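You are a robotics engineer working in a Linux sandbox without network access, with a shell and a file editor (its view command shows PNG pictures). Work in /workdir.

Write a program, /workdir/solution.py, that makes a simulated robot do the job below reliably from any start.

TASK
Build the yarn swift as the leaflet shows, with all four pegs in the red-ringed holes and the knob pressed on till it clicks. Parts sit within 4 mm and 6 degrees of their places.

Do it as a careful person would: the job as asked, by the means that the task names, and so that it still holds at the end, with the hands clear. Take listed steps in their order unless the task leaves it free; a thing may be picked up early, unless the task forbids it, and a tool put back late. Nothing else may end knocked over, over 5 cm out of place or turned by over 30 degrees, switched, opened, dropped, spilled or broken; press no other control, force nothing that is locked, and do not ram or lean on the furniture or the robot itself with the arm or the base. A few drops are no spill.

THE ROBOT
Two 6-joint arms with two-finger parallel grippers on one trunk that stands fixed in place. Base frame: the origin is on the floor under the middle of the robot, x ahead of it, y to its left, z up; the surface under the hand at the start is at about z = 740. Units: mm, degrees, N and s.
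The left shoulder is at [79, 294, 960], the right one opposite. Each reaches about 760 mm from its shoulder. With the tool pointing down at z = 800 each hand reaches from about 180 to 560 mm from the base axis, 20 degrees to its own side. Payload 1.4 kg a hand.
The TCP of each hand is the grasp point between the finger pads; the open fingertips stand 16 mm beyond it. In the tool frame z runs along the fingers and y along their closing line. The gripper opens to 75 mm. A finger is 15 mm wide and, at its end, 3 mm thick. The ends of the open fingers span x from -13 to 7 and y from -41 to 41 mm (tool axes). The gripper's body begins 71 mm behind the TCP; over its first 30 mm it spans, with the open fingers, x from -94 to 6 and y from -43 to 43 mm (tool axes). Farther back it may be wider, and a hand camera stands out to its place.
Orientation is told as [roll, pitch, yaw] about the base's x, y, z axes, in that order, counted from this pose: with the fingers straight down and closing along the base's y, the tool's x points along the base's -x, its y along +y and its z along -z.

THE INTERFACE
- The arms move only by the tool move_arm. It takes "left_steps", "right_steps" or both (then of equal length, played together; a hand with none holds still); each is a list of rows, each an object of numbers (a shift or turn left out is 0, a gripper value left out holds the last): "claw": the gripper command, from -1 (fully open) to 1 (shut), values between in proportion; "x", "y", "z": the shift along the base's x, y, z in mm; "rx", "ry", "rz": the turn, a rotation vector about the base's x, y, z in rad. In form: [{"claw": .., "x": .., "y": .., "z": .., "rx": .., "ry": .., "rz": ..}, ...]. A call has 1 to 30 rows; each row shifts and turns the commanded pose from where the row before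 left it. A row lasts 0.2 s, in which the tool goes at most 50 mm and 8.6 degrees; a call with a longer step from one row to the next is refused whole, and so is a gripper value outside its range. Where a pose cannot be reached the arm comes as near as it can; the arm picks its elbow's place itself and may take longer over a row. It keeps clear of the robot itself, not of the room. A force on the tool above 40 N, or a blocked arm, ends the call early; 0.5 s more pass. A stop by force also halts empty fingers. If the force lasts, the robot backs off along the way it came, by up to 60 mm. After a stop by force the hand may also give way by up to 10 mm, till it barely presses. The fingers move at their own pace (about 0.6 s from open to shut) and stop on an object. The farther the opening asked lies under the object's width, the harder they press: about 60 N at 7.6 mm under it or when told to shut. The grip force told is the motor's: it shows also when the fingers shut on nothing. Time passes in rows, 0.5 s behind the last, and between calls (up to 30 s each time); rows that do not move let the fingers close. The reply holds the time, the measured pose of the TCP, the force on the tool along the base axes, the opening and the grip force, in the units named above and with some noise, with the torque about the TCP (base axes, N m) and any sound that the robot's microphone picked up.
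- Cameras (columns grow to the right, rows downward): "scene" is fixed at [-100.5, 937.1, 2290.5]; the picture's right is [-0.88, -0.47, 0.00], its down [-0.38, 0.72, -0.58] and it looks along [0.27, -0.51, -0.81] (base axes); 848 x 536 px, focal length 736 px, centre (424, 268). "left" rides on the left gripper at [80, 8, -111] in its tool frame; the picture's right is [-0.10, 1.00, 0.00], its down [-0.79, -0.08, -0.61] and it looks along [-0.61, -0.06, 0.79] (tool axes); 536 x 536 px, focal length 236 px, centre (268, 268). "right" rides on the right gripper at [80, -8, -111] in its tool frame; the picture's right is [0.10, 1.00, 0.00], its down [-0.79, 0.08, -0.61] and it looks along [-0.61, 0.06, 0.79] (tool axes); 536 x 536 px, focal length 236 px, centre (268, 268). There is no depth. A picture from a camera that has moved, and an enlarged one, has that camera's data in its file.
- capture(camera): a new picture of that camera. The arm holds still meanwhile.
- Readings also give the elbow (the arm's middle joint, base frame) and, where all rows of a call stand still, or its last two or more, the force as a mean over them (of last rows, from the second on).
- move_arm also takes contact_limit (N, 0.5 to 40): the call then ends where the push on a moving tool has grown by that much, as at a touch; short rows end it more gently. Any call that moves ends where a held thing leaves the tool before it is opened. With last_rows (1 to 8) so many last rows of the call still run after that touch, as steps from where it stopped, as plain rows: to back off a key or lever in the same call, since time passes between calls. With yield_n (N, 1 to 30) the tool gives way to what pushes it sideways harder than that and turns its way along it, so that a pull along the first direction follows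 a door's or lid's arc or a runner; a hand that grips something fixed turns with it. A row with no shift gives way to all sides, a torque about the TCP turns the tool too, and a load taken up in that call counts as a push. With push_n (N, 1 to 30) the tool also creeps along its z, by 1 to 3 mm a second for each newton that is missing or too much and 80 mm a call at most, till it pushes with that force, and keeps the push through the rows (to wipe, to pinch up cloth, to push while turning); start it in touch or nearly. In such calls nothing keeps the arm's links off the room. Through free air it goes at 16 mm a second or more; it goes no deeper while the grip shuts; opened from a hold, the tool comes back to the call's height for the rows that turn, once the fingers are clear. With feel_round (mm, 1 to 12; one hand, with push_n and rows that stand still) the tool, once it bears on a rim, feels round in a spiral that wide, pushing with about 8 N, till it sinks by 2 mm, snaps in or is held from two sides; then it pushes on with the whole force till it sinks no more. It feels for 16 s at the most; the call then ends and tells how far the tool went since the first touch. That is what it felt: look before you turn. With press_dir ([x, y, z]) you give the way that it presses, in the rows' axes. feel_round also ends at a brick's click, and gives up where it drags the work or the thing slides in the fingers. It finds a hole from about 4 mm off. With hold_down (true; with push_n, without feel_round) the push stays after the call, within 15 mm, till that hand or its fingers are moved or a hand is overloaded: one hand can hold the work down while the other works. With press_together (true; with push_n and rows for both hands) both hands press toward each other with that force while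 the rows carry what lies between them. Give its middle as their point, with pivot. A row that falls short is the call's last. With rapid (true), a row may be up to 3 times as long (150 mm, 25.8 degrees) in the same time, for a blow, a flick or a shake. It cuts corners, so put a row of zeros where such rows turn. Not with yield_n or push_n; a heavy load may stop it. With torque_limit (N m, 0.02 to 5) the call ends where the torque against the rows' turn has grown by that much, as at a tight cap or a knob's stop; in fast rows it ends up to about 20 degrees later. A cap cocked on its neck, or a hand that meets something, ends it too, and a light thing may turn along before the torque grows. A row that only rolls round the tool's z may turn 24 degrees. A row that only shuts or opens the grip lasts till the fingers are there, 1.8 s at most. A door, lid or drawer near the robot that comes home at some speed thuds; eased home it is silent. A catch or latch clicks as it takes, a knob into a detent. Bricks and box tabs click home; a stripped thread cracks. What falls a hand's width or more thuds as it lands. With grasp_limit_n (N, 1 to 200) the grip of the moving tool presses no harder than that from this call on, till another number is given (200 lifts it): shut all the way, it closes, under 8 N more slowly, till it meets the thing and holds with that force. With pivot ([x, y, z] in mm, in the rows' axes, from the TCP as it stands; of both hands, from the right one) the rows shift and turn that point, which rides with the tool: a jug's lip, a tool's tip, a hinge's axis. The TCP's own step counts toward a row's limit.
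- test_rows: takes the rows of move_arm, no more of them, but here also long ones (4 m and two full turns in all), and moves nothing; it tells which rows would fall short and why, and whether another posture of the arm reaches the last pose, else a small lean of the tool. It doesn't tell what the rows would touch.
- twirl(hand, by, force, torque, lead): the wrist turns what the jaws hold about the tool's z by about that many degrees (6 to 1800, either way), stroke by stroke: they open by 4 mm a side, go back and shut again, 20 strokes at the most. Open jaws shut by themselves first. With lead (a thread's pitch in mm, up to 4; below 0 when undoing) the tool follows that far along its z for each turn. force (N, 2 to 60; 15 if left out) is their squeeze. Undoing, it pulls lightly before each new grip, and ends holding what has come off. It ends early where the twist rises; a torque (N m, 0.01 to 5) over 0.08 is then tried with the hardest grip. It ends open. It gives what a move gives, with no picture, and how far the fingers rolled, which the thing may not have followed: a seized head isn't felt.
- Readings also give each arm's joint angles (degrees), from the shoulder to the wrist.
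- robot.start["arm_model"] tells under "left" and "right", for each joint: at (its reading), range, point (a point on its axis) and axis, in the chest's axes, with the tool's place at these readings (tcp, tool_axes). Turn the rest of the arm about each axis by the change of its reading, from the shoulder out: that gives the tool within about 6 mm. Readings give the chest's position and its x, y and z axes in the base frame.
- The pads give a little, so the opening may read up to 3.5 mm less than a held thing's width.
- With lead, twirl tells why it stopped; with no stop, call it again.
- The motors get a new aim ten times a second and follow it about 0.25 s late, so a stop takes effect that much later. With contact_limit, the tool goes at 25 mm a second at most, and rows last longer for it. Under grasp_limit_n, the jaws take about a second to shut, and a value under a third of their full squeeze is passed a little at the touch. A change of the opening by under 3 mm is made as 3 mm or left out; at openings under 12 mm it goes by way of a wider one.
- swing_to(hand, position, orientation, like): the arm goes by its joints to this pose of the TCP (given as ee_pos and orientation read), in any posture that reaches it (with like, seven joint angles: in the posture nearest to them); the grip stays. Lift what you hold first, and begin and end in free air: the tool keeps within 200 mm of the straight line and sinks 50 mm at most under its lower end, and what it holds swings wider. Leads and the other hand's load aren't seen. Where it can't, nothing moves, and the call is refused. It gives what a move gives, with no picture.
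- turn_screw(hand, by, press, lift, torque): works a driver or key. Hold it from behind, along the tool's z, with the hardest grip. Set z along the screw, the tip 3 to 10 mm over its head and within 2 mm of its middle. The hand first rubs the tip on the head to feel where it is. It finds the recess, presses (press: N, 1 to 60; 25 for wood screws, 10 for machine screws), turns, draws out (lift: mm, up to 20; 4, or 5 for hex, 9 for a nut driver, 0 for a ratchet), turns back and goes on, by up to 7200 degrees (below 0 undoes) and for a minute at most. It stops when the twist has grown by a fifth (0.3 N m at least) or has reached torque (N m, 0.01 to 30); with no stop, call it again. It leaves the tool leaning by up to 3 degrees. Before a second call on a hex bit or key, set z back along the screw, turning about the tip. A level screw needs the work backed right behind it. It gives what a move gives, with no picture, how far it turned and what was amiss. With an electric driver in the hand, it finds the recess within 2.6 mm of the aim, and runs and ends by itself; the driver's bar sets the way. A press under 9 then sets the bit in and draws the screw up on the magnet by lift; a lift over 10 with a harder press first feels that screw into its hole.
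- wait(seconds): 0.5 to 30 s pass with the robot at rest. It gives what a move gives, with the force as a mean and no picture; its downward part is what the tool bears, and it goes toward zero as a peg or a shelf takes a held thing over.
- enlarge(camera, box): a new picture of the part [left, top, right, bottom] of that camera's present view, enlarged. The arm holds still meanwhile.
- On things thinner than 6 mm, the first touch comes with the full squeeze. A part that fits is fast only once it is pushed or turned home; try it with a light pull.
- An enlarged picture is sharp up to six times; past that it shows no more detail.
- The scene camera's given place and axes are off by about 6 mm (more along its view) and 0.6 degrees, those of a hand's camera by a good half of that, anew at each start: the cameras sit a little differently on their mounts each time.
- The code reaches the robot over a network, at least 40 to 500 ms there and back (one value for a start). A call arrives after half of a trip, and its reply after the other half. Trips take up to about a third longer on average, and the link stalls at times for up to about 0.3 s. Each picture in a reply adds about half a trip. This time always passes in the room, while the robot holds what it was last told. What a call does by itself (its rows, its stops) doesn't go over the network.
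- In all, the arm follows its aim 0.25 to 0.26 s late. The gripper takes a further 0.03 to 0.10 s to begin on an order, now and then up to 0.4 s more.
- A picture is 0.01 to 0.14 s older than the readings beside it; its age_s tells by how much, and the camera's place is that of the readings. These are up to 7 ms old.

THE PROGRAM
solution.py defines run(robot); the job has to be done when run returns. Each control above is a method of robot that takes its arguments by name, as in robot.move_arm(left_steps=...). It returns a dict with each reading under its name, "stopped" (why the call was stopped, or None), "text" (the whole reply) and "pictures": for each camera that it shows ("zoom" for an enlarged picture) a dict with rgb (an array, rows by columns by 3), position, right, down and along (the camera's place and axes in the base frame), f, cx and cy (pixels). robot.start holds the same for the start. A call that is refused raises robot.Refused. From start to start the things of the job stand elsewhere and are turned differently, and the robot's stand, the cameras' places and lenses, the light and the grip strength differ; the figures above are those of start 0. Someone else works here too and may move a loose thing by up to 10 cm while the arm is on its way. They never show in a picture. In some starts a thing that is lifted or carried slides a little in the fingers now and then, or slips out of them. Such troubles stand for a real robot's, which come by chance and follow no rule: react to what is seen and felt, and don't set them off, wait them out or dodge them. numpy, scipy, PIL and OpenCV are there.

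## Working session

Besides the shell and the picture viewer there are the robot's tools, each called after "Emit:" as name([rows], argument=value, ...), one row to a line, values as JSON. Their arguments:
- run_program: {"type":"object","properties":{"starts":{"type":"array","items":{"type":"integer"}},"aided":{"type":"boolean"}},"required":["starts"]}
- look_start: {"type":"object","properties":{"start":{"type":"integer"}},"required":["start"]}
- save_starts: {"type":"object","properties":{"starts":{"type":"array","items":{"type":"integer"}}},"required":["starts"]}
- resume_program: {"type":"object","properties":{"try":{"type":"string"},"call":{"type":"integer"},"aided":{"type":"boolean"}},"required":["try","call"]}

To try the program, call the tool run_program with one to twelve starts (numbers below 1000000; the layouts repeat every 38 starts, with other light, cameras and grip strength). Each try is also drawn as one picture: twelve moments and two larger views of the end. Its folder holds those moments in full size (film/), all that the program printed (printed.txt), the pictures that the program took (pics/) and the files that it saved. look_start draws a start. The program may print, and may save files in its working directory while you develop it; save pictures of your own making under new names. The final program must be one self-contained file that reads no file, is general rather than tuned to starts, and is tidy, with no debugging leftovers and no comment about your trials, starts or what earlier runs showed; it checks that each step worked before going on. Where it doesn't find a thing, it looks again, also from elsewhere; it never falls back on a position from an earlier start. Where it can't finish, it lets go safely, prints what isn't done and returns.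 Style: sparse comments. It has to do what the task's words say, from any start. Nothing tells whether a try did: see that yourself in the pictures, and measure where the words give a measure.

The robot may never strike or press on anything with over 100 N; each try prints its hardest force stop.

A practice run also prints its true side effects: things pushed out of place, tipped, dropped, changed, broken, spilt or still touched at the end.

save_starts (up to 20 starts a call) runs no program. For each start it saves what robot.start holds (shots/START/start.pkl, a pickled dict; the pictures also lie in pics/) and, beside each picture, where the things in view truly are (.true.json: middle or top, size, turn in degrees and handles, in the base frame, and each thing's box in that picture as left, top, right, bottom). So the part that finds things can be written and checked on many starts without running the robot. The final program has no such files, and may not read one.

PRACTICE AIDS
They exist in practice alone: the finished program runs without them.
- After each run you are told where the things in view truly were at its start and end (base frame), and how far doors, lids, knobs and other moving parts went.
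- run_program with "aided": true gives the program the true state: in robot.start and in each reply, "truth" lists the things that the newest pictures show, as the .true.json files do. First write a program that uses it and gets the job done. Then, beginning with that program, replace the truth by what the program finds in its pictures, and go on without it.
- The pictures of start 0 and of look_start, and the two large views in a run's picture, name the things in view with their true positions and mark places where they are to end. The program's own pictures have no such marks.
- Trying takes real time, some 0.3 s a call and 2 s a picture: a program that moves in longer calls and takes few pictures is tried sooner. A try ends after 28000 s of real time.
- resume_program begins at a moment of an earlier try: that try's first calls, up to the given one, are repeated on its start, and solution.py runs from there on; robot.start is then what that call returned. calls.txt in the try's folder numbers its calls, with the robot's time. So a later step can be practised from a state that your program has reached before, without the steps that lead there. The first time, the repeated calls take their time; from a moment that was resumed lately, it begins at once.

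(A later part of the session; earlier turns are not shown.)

View /workdir/pics/a.png

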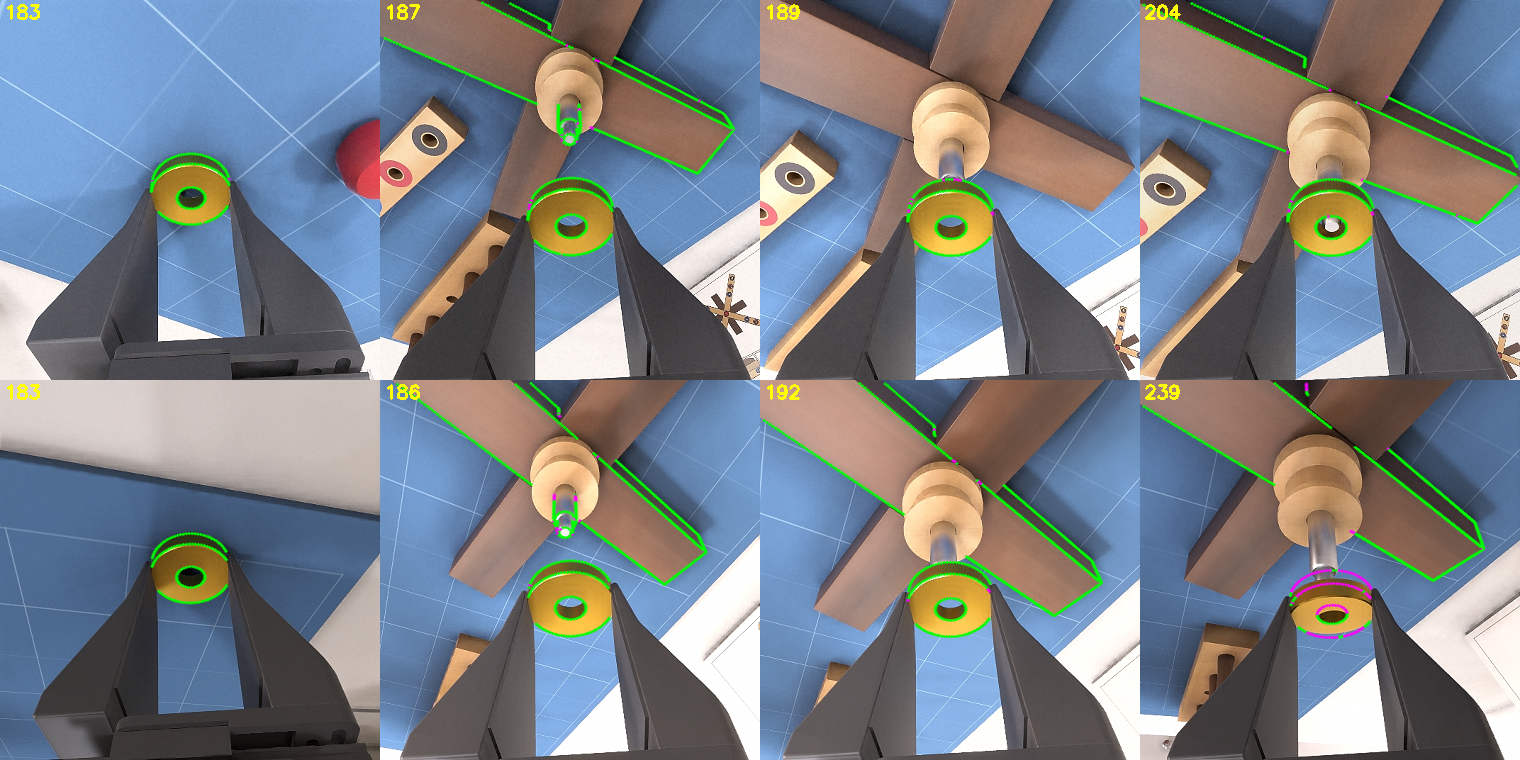

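```bash
cd /workdir && ls && wc -l src/* && cat build.sh && cat src/10_geom.py src/20_kin.py
```

```text
build.sh
cal.pkl
dev.py
dev_rec.py
ex1.py
ex2.py
ex3.py
ex4.py
ex5.py
ex_base.py
grid.py
kin.py
layouts.pkl
lg.sh
mont.py
mounts.pkl
pics
runs
sh.py
shots
solution.py
src
start0
t1.py
t10.py
t11.py
t12.py
t13.py
t14.py
t15.py
t16.py
t17.py
t18.py
t19.py
t2.py
t20.py
t21.py
t22.py
t23.py
t24.py
t25.py
t26.py
t27.py
t28.py
t3.py
t4.py
t5.py
t6.py
t7.py
t8.py
t9.py
views.pkl
   93 src/10_geom.py
  149 src/20_kin.py
  120 src/30_grid.py
  185 src/40_shapes.py
  232 src/50_arm.py
  259 src/60_plan.py
  369 src/70_job.py
 1407 total
#!/bin/bash
# build.sh [experiment file]
cd /workdir
if [ -n "$1" ]; then cat src/[0-8]*.py dev_rec.py $1 > solution.py; else cat src/*.py > solution.py; fi
python -c "import ast;ast.parse(open('solution.py').read())" && wc -l solution.py
"""Builds the yarn swift. Lengths are mm in the frame of the board's printed grid, z = 0 on its top."""
import cv2
import numpy as np
from scipy.spatial import ConvexHull
from scipy.spatial.transform import Rotation

HANDS = ('left', 'right')
DOWN = np.diag([-1., 1., -1.])
UP = np.array([0., 0., 1.])
DEG = np.pi / 180
norm = np.linalg.norm
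inv = np.linalg.inv


class Failed(Exception):
    pass


def rot(v):
    v = np.asarray(v, float)
    a = norm(v, axis=-1)[..., None, None] + 1e-12
    K = np.zeros(v.shape + (3,))
    K[..., [2, 0, 1], [1, 2, 0]] = v
    K = (K - np.swapaxes(K, -1, -2)) / a
    return np.eye(3) + np.sin(a) * K + (1 - np.cos(a)) * (K @ K)


def rotvec(R):
    return Rotation.from_matrix(R).as_rotvec()


def rz(deg):
    return rot(np.multiply.outer(deg, UP) * DEG)


def pose(R=np.eye(3), p=(0, 0, 0)):
    R, p = np.asarray(R, float), np.asarray(p, float)
    M = np.zeros(np.broadcast_shapes(R.shape[:-2], p.shape[:-1]) + (4, 4))
    M[..., :3, :3], M[..., :3, 3], M[..., 3, 3] = R, p, 1
    return M


def flat(x, y, z=0., yaw=0.):
    return pose(rz(yaw), (x, y, z))


def apply(M, X):
    X = np.asarray(X, float)
    if M.ndim == 2:
        return X @ M[:3, :3].T + M[:3, 3]
    return X @ np.swapaxes(M[..., :3, :3], -1, -2) + M[..., None, :3, 3]


def shifted(M, d):
    return pose(M[..., :3, :3], M[..., :3, 3] + d)


def nudged(M, x, about=None):
    about = M[:3, 3] if about is None else about
    R = rot(x[3:6])
    return pose(R @ M[:3, :3], R @ (M[:3, 3] - about) + about + x[:3])


def gap(A, B):
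    """Shift and turn that take pose B to pose A."""
    return np.concatenate([A[..., :3, 3] - B[..., :3, 3],
                           rotvec(A[..., :3, :3] @ np.swapaxes(B[..., :3, :3], -1, -2))], -1)


def dot(a, b):
    return (a * b).sum(-1)


def unit(v):
    return v / (norm(v, axis=-1, keepdims=True) + 1e-12)


def orthonormal(R):
    u, _, v = np.linalg.svd(R)
    return u @ v


def wrap(a, period=360.):
    return (a + period / 2) % period - period / 2


def yaw_of(M):
    return np.arctan2(M[..., 1, 0], M[..., 0, 0]) / DEG


def tilt_of(M):
    return np.arccos(np.clip(M[2, 2], -1, 1)) / DEG


JOINTS = [0, 1, 3, 4, 5, 6]
LEAST_BEND = 16 * DEG


class Chain:
    """An arm's nominal kinematics in the base frame."""

    def __init__(self, start, hand):
        m = start['arm_model'][hand]
        chest = np.array(start['chest position'])
        self.zero = np.array(m['at'])[JOINTS] * DEG
        self.low, self.high = np.array(m['range'])[JOINTS].T * DEG
        self.point = np.array(m['point'])[JOINTS] + chest
        self.axis = unit(np.array(m['axis'])[JOINTS])
        self.tool = pose(orthonormal(np.array(m['tool_axes']).T), np.array(m['tcp']) + chest)
        M, axes, P = self.frames(np.array([0, 0, 0, 0, np.pi / 2, 0]))
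        wrist = P[4] + axes[4] * ((P[5] - P[4]) @ axes[4])
        self.wrist = apply(inv(M), wrist)
        self.links = np.diff([P[0] * [1, 1, 0], P[1], P[2], P[3], wrist], axis=0) @ [1, 0, 1j]
        self.mirror = -np.sign(self.axis[0, 2])
        self.least = np.maximum(self.low, np.where(np.arange(6) == 2, np.angle(self.links[2] / self.links[1]) + LEAST_BEND, -9))

    def within(self, q, margin):
        return np.clip(q, self.least + margin * DEG, self.high - margin * DEG)

    def frames(self, q):
        R = rot(self.axis * (q - self.zero)[..., None])
        steps = pose(R, self.point - np.einsum('...ij,...j->...i', R, self.point))
        M = steps[..., 0, :, :]
        links = [M]
        for j in range(1, 6):
            M = M @ steps[..., j, :, :]
            links.append(M)
        links = np.stack(links, -3)
        axes = np.einsum('...ij,...j->...i', links[..., :3, :3], self.axis)
        points = np.einsum('...ij,...j->...i', links[..., :3, :3], self.point) + links[..., :3, 3]
        return M @ self.tool, axes, points

    def fk(self, q):
        return self.frames(q)[0]

    def jacobian(self, q):
        M, axes, points = self.frames(q)
        return M, np.swapaxes(np.concatenate([np.cross(axes, M[..., None, :3, 3] - points), axes], -1), -1, -2)

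    def ik(self, M):
        """The angles that reach pose M or come near it, and the degrees they have to spare (below 0: out of reach)."""
        x, z = M[..., :3, 0], M[..., :3, 2]
        W = M[..., :3, :3] @ self.wrist + M[..., :3, 3] - self.point[0] * [1, 1, 0]
        out = unit(W * [1, 1, 0])
        left = np.cross(UP, out)
        roll_axis = unit(np.cross(z, left))
        pitch = np.pi - np.arctan2(roll_axis[..., 2], dot(roll_axis, out))
        shoulder, upper, fore, hand = self.links
        span = dot(W, out) + 1j * W[..., 2] - shoulder - hand * np.exp(-1j * pitch)
        c = (abs(span) ** 2 - abs(upper) ** 2 - abs(fore) ** 2) / (2 * abs(upper * fore))
        elbow = np.angle(fore / upper) + np.arccos(np.clip(c, -1, np.cos(LEAST_BEND)))
        lift = np.angle((upper + fore * np.exp(-1j * elbow)) / span)
        q = np.stack([-self.mirror * np.arctan2(out[..., 1], out[..., 0]), lift, elbow, pitch - lift - elbow,
                      np.arccos(np.clip(-self.mirror * dot(z, left), -1, 1)),
                      self.mirror * np.arctan2(dot(x, np.cross(z, roll_axis)), -dot(x, roll_axis))], -1)
        spare = np.minimum(np.minimum(q - self.low, self.high - q).min(-1) / DEG, (np.cos(LEAST_BEND) - c) * 100)
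        return q, spare

    def gravity(self, q):
        M, axes, P = self.frames(q)
        hand = M[..., :3, 3] + M[..., :3, :3] @ np.array([-40., 0, -105])
        masses = ((2, (P[..., 1, :] + P[..., 2, :]) / 2, 1.2), (3, (P[..., 2, :] + P[..., 3, :]) / 2, 1.),
                  (4, (P[..., 3, :] + P[..., 4, :]) / 2, .45), (5, P[..., 5, :], .4), (6, hand, .8))
        torque = np.zeros(q.shape)
        for n, x, kg in masses:
            torque[..., :n] -= (axes * np.cross(x[..., None, :] - P, UP)).sum(-1)[..., :n] * kg * 9.81e-3
        return torque


def nominal_mount(hand):
    s = 1 if hand == 'left' else -1
    axes = [[-.0978 * s, .9952, 0], [-.7869, -.0774 * s, -.6123], [-.6093, -.0599 * s, .7906]]
    return pose(orthonormal(np.array(axes).T), (80, 8 * s, -111))


class Calibration:
    """Learns from the hand cameras where the board lies and how the links differ from the motors' readings."""
    # per arm: joint offsets, camera turn and shift, flex under weight, play by direction, play by weight
    MEAN = np.r_[np.zeros(12), 0, .05, .03, .3, 0, 0, -.12, -.04, 0, -.04, -.08, -.04, 0, 0, 0, .13, .2, 0]
    SPREAD = np.r_[1.2, 1, 1, 3, 2, 3, [.4] * 3, 3, 3, 5, .01, .05, .08, .3, .5, .01, [.05] * 6, .01, .05, .05, .1, .15, .05]

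    def __init__(self, chains, board):
        self.chains, self.guess = chains, board
        self.mean = np.r_[np.zeros(6), self.MEAN, self.MEAN]
        self.spread = np.r_[25, 25, 4, .3, .5, 2, self.SPREAD, self.SPREAD]
        self.x = self.mean.copy()
        self.views = {h: [] for h in HANDS}

    def own(self, hand):
        first = 6 + 30 * HANDS.index(hand)
        return np.arange(first, first + 30)

    def board(self, x=None):
        x = self.x if x is None else x
        return self.guess @ pose(rot(x[..., 3:6] * DEG), x[..., :3])

    def bend(self, hand, torque, way, x=None):
        a = (self.x if x is None else x)[..., self.own(hand)]
        return (a[..., :6] + a[..., 12:18] * torque + a[..., 18:24] * way + a[..., 24:] * np.tanh(torque / .1)) * DEG

    def mount(self, hand, x=None):
        a = (self.x if x is None else x)[..., self.own(hand)]
        return nominal_mount(hand) @ pose(rot(a[..., 6:9] * DEG), a[..., 9:12])

    def camera(self, hand, q, way, torque=None, x=None):
        chain = self.chains[hand]
        torque = chain.gravity(q) if torque is None else torque
        return inv(self.board(x)) @ chain.fk(q + self.bend(hand, torque, way, x)) @ self.mount(hand, x)

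    def motors(self, hand, camera, way):
        chain = self.chains[hand]
        link, spare = chain.ik(self.board() @ camera @ inv(self.mount(hand)))
        q = link - self.bend(hand, chain.gravity(link), way)
        return q, np.minimum(spare, np.minimum(q - chain.low, chain.high - q).min(-1) / DEG)

    def recentre(self, middle):
        self.guess, self.x[:6] = self.board() @ flat(*middle), 0
        for views in self.views.values():
            views[:] = [(q, way, torque, shifted(C, -middle), L) for q, way, torque, C, L in views]

    def learn(self, hand, q, way, C, info):
        noise = inv(info) + np.diag(np.r_[.4, .4, .3, [.08 * DEG] * 3] ** 2)
        views = self.views[hand]
        views[:] = [v for v in views if np.abs(v[0] - q).max() > 2 * DEG][-45:]
        views.append((q, way.copy(), self.chains[hand].gravity(q), C, np.linalg.cholesky(inv(noise)).T))
        for _ in range(3 if len(views) < 6 else 1):
            H = np.diag(self.spread ** -2.)
            g = (self.mean - self.x) / self.spread ** 2
            for h in HANDS:
                if not self.views[h]:
                    continue
                qs, ways, torques, Cs, Ls = map(np.array, zip(*self.views[h]))
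                free = np.r_[np.arange(6), self.own(h)]
                xs = np.vstack([self.x, self.x + 1e-3 * np.eye(len(self.x))[free]])[:, None]
                E = self.camera(h, qs, ways, torques, xs)
                r = np.einsum('nij,knj->kni', Ls, gap(E.reshape(-1, 4, 4), np.tile(Cs, (len(E), 1, 1))).reshape(len(E), -1, 6))
                w = 1 / np.sqrt(1 + (r[0] ** 2).sum(1, keepdims=True) / 40) if len(qs) > 5 else 1
                J = ((r[1:] - r[0]) * w).reshape(len(free), -1) / 1e-3
                H[np.ix_(free, free)] += J @ J.T
                g[free] -= J @ (r[0] * w).ravel()
            self.x = self.x + np.linalg.solve(H, g)
```

```bash
cd /workdir && cat src/30_grid.py src/40_shapes.py
```

```text
GRID_LINE = np.array([25., 0.])
GRID_RIPPLE = np.array([[0, 0, 0], [-.31, .31, 0]])  # the print's lines lie a little off their even pitch
BOARD_HALF = np.array([185., 480.])


def blue_mask(rgb):
    r, g, b = np.moveaxis(rgb.astype('f4') + 4, -1, 0)
    return (b > 1.27 * r) & (g > 1.07 * r) & (b > 1.08 * g) & (b < 1.75 * g)


def sample(image, uv):
    p = (uv.reshape(-1, 2) - .5).astype('f4')
    n = len(p)
    p = np.vstack([p, np.zeros((256 - n % 256, 2), 'f4')]).reshape(-1, 256, 2)
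    out = cv2.remap(image, p[..., 0], p[..., 1], cv2.INTER_LINEAR, borderMode=cv2.BORDER_REPLICATE)
    return out.reshape((-1,) + image.shape[2:])[:n].reshape(uv.shape[:-1] + image.shape[2:])


class View:
    """A picture with its camera's pose C in the board's frame."""

    def __init__(self, picture, C, camera):
        self.picture, self.rgb, self.f, self.C, self.camera = picture, picture['rgb'], picture['f'], C, camera
        self.centre = np.array([picture['cx'], picture['cy']])
        self.size = np.array(self.rgb.shape[1::-1])
        self.info = self.tones = None
        self.screens = []

    def project(self, X):
        c = (np.asarray(X, float) - self.C[:3, 3]) @ self.C[:3, :3]
        return c[..., :2] / np.maximum(c[..., 2:], 1) * self.f + self.centre

    def depth(self, X):
        return (X - self.C[:3, 3]) @ self.C[:3, 2]

    def rays(self, uv):
        return np.concatenate([(uv - self.centre) / self.f, np.ones(uv.shape[:-1] + (1,))], -1)

    def on_plane(self, uv, z=0.):
        w = self.rays(uv) @ self.C[:3, :3].T
        t = (z - self.C[2, 3]) / np.minimum(w[..., 2:], -1e-3)
        return self.C[:3, 3] + w * t

    def inside(self, uv, margin=0):
        return ((uv > margin) & (uv < self.size - margin)).all(-1)

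    def line_points(self):
        """Points on thin light lines in blue surroundings, with their normals and contrast."""
        s = float(np.clip(.35 * self.f * max(.5, -self.C[2, 2]) / self.C[2, 3], 1, 3))
        g = cv2.GaussianBlur(np.log(self.rgb[..., :2].astype('f4').mean(-1) + 8), (0, 0), s)
        gx, gy, xx, yy, xy = [cv2.Sobel(g, -1, i, j, scale=k) for i, j, k in
                              ((1, 0, 1 / 8), (0, 1, 1 / 8), (2, 0, 1 / 4), (0, 2, 1 / 4), (1, 1, 1 / 4))]
        sxx, syy, sxy = [cv2.GaussianBlur(m, (0, 0), .7 * s) for m in (xx, yy, xy)]
        angle = np.arctan2(-2 * sxy, syy - sxx) / 2
        nx, ny = np.cos(angle), np.sin(angle)
        curve = xx * nx * nx + 2 * xy * nx * ny + yy * ny * ny
        t = -(gx * nx + gy * ny) / np.minimum(curve, -1e-9)
        blue = blue_mask(cv2.GaussianBlur(self.rgb, (0, 0), 1.5 * s))
        noise = 1.48 * np.median(np.abs(curve[blue])) if blue.any() else 1
        ok = blue & (np.abs(t) < .55) & (-curve > max(2.2 * noise, .004 / s ** 2))
        n = np.c_[nx[ok], ny[ok]]
        uv = np.argwhere(ok)[:, ::-1] + .5 + n * t[ok][:, None]
        d, blue = 3 * s + .5, blue.astype('f4')
        left, right = sample(g, uv + n * d), sample(g, uv - n * d)
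        height = sample(g, uv) - np.maximum(left, right)
        good = ((sample(blue, uv + n * (d + 1)) > .9) & (sample(blue, uv - n * (d + 1)) > .9) & (height > .01)
                & (np.abs(left - right) < height + .01) & self.inside(uv, d))
        return uv[good], n[good], height[good]

    def locate(self, wide=False):
        """Corrects the camera's pose by the grid lines; tells whether that worked."""
        uv, n, height = self.line_points()
        X = self.on_plane(uv)
        run = np.abs(self.on_plane(uv + n[:, ::-1] * [-1, 1]) - X)[:, :2]
        keep = (run.min(1) < .45 * run.max(1)) & (self.depth(X) < max(600, 2.2 * self.C[2, 3]))
        if keep.sum() < 60:
            return False
        rays, axis = self.rays(uv[keep]), run.argmin(1)[keep]
        strength = np.minimum(height[keep] / np.median(height[keep]), 1.5)
        C = self.coarse_pose(rays, axis, strength) if wide else self.C.copy()
        prior = np.diag([.02] * 3 + [300.] * 3) if wide else np.diag([.3] * 3 + [2e4] * 3)
        first, each = C.copy(), np.arange(len(rays))
        for scale in [8, 8, 5, 5] * wide + [4, 3, 2, 2, 1, 1, .6, .4, .3, .3, .3]:
            w = rays @ C[:3, :3].T
            t = -C[2, 3] / np.minimum(w[:, 2], -1e-3)
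            lever = w * t[:, None]
            place = C[axis, 3] + lever[each, axis] - GRID_LINE[axis]
            line = np.round(place / 50).astype(int)
            r = place - 50 * line - GRID_RIPPLE[axis, line % 3]
            G = np.eye(3)[axis]
            G[:, 2] = t * w[each, axis] / C[2, 3]
            J = np.c_[G, np.cross(lever, G)]
            sigma = np.hypot(.3 * norm(G, axis=1) * t / self.f, .04)
            weight = strength / (1 + (r / np.maximum(scale, 1.5 * sigma)) ** 2) ** 2 / sigma ** 2 / 8
            H = J.T @ (J * weight[:, None]) + prior
            C = nudged(C, -np.linalg.solve(H, J.T @ (weight * r) + prior @ gap(C, first)))
        on_line = np.abs(r) < np.maximum(.4, 2.5 * sigma)
        if on_line.mean() < .45 or min(on_line[axis == k].sum() for k in (0, 1)) < 25:
            return False
        self.C, self.info = C, H
        return True

    def coarse_pose(self, rays, axis, strength):
        pick = np.linspace(0, len(rays) - 1, 700).astype(int)
        rays, axis, strength, C = rays[pick], axis[pick], strength[pick], self.C
        steps = np.arange(-7.5, 8, 2.5) * DEG * min(1, 400 / C[2, 3])
        Rs = rot(np.stack(np.meshgrid(steps, steps, steps), -1).reshape(-1, 3)) @ C[:3, :3]
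        w = np.einsum('kij,nj->kni', Rs, rays)
        slope = np.where(axis == 0, w[..., 0], w[..., 1]) / np.maximum(-w[..., 2], .05)
        best = None
        for z in C[2, 3] + np.arange(-14, 15, 7):
            waves = np.exp(2j * np.pi * slope * z / 50) * strength
            sums = np.stack([waves[:, axis == k].sum(1) for k in (0, 1)], 1)
            k = np.abs(sums).sum(1).argmax()
            if best is None or np.abs(sums[k]).sum() > np.abs(best[0]).sum():
                best = sums[k], Rs[k], z
        xy = C[:2, 3] + wrap(GRID_LINE - np.angle(best[0]) * 25 / np.pi - C[:2, 3], 50)
        return pose(best[1], np.r_[xy, best[2]])



def box(low, high):
    """A convex solid as rows (normal, offset) with normal . x <= offset inside."""
    return np.c_[np.r_[np.eye(3), -np.eye(3)], np.r_[high, np.negative(low)]]


def hull(points):
    return np.unique(np.round(ConvexHull(points).equations, 4), axis=0) * [1, 1, 1, -1]


def placed(solid, M):
    n = solid[:, :3] @ M[:3, :3].T
    return np.c_[n, solid[:, 3] + n @ M[:3, 3]]


def circle(n):
    a = (np.arange(n) + .5) * 2 * np.pi / n
    return np.c_[np.cos(a), np.sin(a), np.zeros(n)]


def hidden(X, eye, solids, grow):
    out = np.zeros(len(X), bool)
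    for solid in solids:
        room = solid[:, 3] + grow - solid[:, :3] @ eye
        rate = (X - eye) @ solid[:, :3].T
        t = room / np.where(np.abs(rate) < 1e-9, 1e-9, rate)
        out |= np.where(rate < 0, t, 0).max(1) < np.where(rate < 0, 1, np.minimum(t, 1)).min(1)
    return out


class Shape:
    """Edges to be seen and convex solids, in a frame at the middle of the underside."""

    def __init__(self, colour, lines=(), circles=(), profile=(), solids=()):
        self.colour, self.lines, self.circles = colour, np.array(lines, float), list(circles)
        self.profile, self.solids = np.array(profile, float), list(solids)
        for (r0, z0, _), (r1, z1, _) in zip(self.profile[:-1], self.profile[1:]):
            if z1 > z0:
                self.solids.append(hull(np.r_[circle(20) * r0 + UP * z0, circle(20) * r1 + UP * z1]))
        if len(self.profile):
            r, z = self.profile[:, :2].max(0)
            self.size = np.array([2 * r, 2 * r, z])
        else:
            self.size = np.round(np.ptp(self.lines.reshape(-1, 3), axis=0))
        self.round = len(self.profile) > 0

    def contour(self, eye, step):
        """Points on the edges and on the outline seen from eye, with their directions and edge numbers."""
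        pieces = []

        def line(a, b):
            n = max(1, int(norm(b - a) / step))
            pieces.append((a + (b - a) * (np.arange(n)[:, None] + .5) / n, np.tile(unit(b - a), (n, 1))))

        for a, b in self.lines:
            line(a, b)
        for x, z, r in self.circles:
            e = circle(max(10, int(2 * np.pi * r / step)))
            pieces.append((e * r + [x, 0, z], np.cross(UP, e)))
        slopes = unit(np.diff(self.profile[:, :2], axis=0)[:, ::-1] * [1, -1]) if self.round else ()
        for i in range(1, len(slopes)):
            r, z, crease = self.profile[i]
            e = circle(max(10, int(2 * np.pi * r / step)))
            X = e * r + UP * z
            below, above = [((e * nr + UP * nz) * (eye - X)).sum(1) > 0 for nr, nz in slopes[i - 1:i + 1]]
            shown = (below != above) | (below & (crease > 0))
            pieces.append((X[shown], np.cross(UP, e)[shown]))
        for (nr, nz), (r0, z0, _), (r1, z1, _) in zip(slopes, self.profile[:-1], self.profile[1:]):
            c = (nr * r0 - nz * (eye[2] - z0)) / (nr * norm(eye[:2]) + 1e-9)
            for s in (1, -1):
                if abs(c) < 1 and z1 > z0:
                    a = np.arctan2(eye[1], eye[0]) + s * np.arccos(c)
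                    e = np.array([np.cos(a), np.sin(a), 0])
                    line(e * r0 + UP * z0, e * r1 + UP * z1)
                else:
                    pieces.append((np.zeros((0, 3)), np.zeros((0, 3))))
        X, D = [np.concatenate(p) for p in zip(*pieces)]
        number = np.concatenate([np.full(len(p[0]), i) for i, p in enumerate(pieces)])
        seen = ~hidden(X, eye, self.solids, -.12)
        return X[seen], D[seen], number[seen]


def bar(colour, length, width, height, notch=0., up=True, circles=()):
    a, b, n, h = length / 2 - .1, width / 2 - .1, notch / 2, height
    low, mid, top = .2, h / 2 - .2, h - .2
    side = [(-a, low), (a, low), (a, top)] + [(n, top), (n, mid), (-n, mid), (-n, top)] * (notch > 0) + [(-a, top)]
    side = [(x, z if up else h - z) for x, z in side]
    lines = [((x, -b, z), (x, b, z)) for x, z in side]
    lines += [((x, y, z), (u, y, w)) for y in (-b, b) for (x, z), (u, w) in zip(side, side[1:] + side[:1])]
    solids = [box((-a, -b, low), (-n, b, top)), box((n, -b, low), (a, b, top)),
              box((-a, -b, low if up else h - mid), (a, b, mid if up else top))]
    return Shape(colour, lines, circles, solids=solids)


def turned(colour, profile, bore=0.):
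    top = profile[-1][1]
    return Shape(colour, circles=[(0, top, bore / 2)] * (bore > 0), profile=[(0, 0, 0)] + profile + [(0, top, 0)])


RED_HOLE = 155.
RINGS = [(s * x, z, r) for s in (1, -1) for x in (110, RED_HOLE, 200) for z, r in ((18.2, 12.3), (18.2, 6.4), (17.9, 4.9))]
PEGS = ('peg 1', 'peg 2', 'peg 3', 'peg 4')
SHAPES = {
    'lower foot': bar('dark', 240, 40, 24, 41, True, [(0, 11.8, 6.3)]),
    'upper foot': bar('dark', 240, 40, 24, 41, False, [(0, 23.9, 6.4)]),
    'lower arm': bar('light', 440, 32, 18, 33, True, [(0, 8.8, 6.4)] + RINGS),
    'upper arm': bar('light', 440, 32, 18, 33, False, [(0, 17.9, 6.45)] + RINGS),
    'block': bar('light', 250, 50, 20),
    'riser': turned('light', [(21, 0, 1), (21, 9, 1), (16, 14, 1), (16, 24, 1), (19, 27, 1), (19, 30, 1)], 12.4),
    'ring': turned('brass', [(17.5, 0, 1), (17.5, 7, 1), (16.5, 8, 0)], 12.4),
    'knob': turned('red', [(11, 0, 0), (14, 3, 0), (14, 14, 0), (11, 20, 1), (1, 22, 0)]),
    'spindle': turned('steel', [(4.8, 0, 0), (6, 1.5, 0), (6, 77, 0), (5.4, 78, 1), (4, 78, 0), (4, 87.2, 0), (2.9, 88.9, 1)]),
    'peg': turned('dark', [(3.5, 0, 0), (4.6, 1.5, 0), (4.6, 13, 0), (8.1, 13, 0), (8.1, 16, 0), (6.8, 30, 0), (6.8, 80, 0),
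                           (9, 96, 0), (7.2, 102, 1), (1, 104, 0)]),
}
SHAPES.update({name: SHAPES['peg'] for name in PEGS})


def edge_candidates(view, uv, normal, reach):
    """Offsets and strengths of the three clearest edges along each normal."""
    if view.tones is None:
        view.tones = cv2.GaussianBlur((view.rgb.astype('f4') + 20) ** 2.2, (0, 0), .7)
    offsets = np.arange(-reach - 2, reach + 3)
    along = normal[:, ::-1] * [-1, 1]
    points = uv[:, None] + offsets[:, None] * normal[:, None]
    tones = np.mean([sample(view.tones, points + k * along[:, None]) for k in (-1.5, 0, 1.5)], 0)
    slope = (tones[:, 2:] - tones[:, :-2]) / 2
    g = norm(slope, axis=-1)
    a, b, c = g[:, :-2], g[:, 1:-1], g[:, 2:]
    ratio = slope[:, 1:-1] / tones[:, 2:-2] / 2.2
    strength = np.sqrt(ratio.mean(-1) ** 2 + 3 * ratio.var(-1))
    peak = np.where((b > a) & (b >= c), strength, 0)
    where = offsets[2:-2] + np.clip((a - c) / np.minimum(2 * (a - 2 * b + c), -1e-6), -.5, .5)
    best = np.argsort(-peak, 1)[:, :3]
    return np.take_along_axis(where, best, 1), np.take_along_axis(peak, best, 1)


class Fit:
    def __init__(self, M, info, support, count, marks):
        self.M, self.info, self.support, self.count, self.marks = M, info, support, count, marks


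def fit(shape, M, spread, views, others=(), reach=4.):
    """The pose near M at which the shape's edges match the views. spread: mm and degrees, or an information matrix."""
    prior = np.diag((np.array(spread) * ([1] * 3 + [DEG] * 3)) ** -2.) if np.ndim(spread) == 1 else spread
    if shape.round:
        prior = prior + 1e5 * np.outer(*[np.r_[0, 0, 0, M[:3, 2]]] * 2)
    first, H, marks = M, prior, []
    for width in (reach, max(reach / 2.5, .8), .5):
        marks = []
        for view in views:
            eye = view.C[:3, 3]
            per_mm = view.f / max(60, np.sort(view.depth(apply(M, shape.size * [[.3, 0, 1], [0, 0, .5], [-.3, 0, 1]])))[0])
            X, D, number = shape.contour(apply(inv(M), eye), max(4 / per_mm, shape.size.max() / 250))
            P = apply(M, X)
            uv = view.project(P)
            run = view.project(P + D @ M[:3, :3].T) - uv
            ok = view.inside(uv, 4) & (view.depth(P) > 40) & (norm(run, axis=1) > .25 * view.f / view.depth(P))
            ok[ok] = ~(hidden(P[ok], eye, others, -.2) | hidden(P[ok], eye, view.screens, .8))
            if ok.sum() < 4:
                continue
            normal = unit(run[ok])[:, ::-1] * [1, -1]
            soft = max(width * per_mm, 2.5)
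            where, strength = edge_candidates(view, uv[ok], normal, int(1.3 * soft + 1))
            marks.append(dict(view=view, X=X[ok], uv=uv[ok], normal=normal, where=where, number=number[ok], soft=soft,
                              trust=strength ** 2 / (strength ** 2 + .03 ** 2) * (1 + np.minimum(strength, .2) * 5) / 2))
        for anneal in (.6, .45, .35, .3, .3):
            H, g = prior.copy(), prior @ gap(M, first)
            for m in marks:
                view, P = m['view'], apply(M, m['X'])
                uv, n = view.project(P), m['normal']
                r = ((uv - m['uv']) * n).sum(1)[:, None] - m['where']
                w = m['trust'] * np.exp(-r ** 2 / (2 * (anneal * m['soft']) ** 2))
                total = w.sum(1) + 1e-9
                m['miss'], m['weight'] = (w * r).sum(1) / total, total / (total + .15)
                G = np.c_[n * view.f, -((uv - view.centre) * n).sum(1)] / view.depth(P)[:, None] @ view.C[:3, :3].T
                J = np.c_[G, np.cross(P - M[:3, 3], G)]
                weight = m['weight'] / (.3 * m['soft']) ** 2 / 4
                H += J.T @ (J * weight[:, None])
                g += J.T @ (weight * m['miss'])
            M = nudged(M, -np.linalg.solve(H, g))
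    count = sum(len(m['X']) for m in marks)
    return Fit(M, H, sum(m['weight'].sum() for m in marks) / max(count, 1), count, marks)
```

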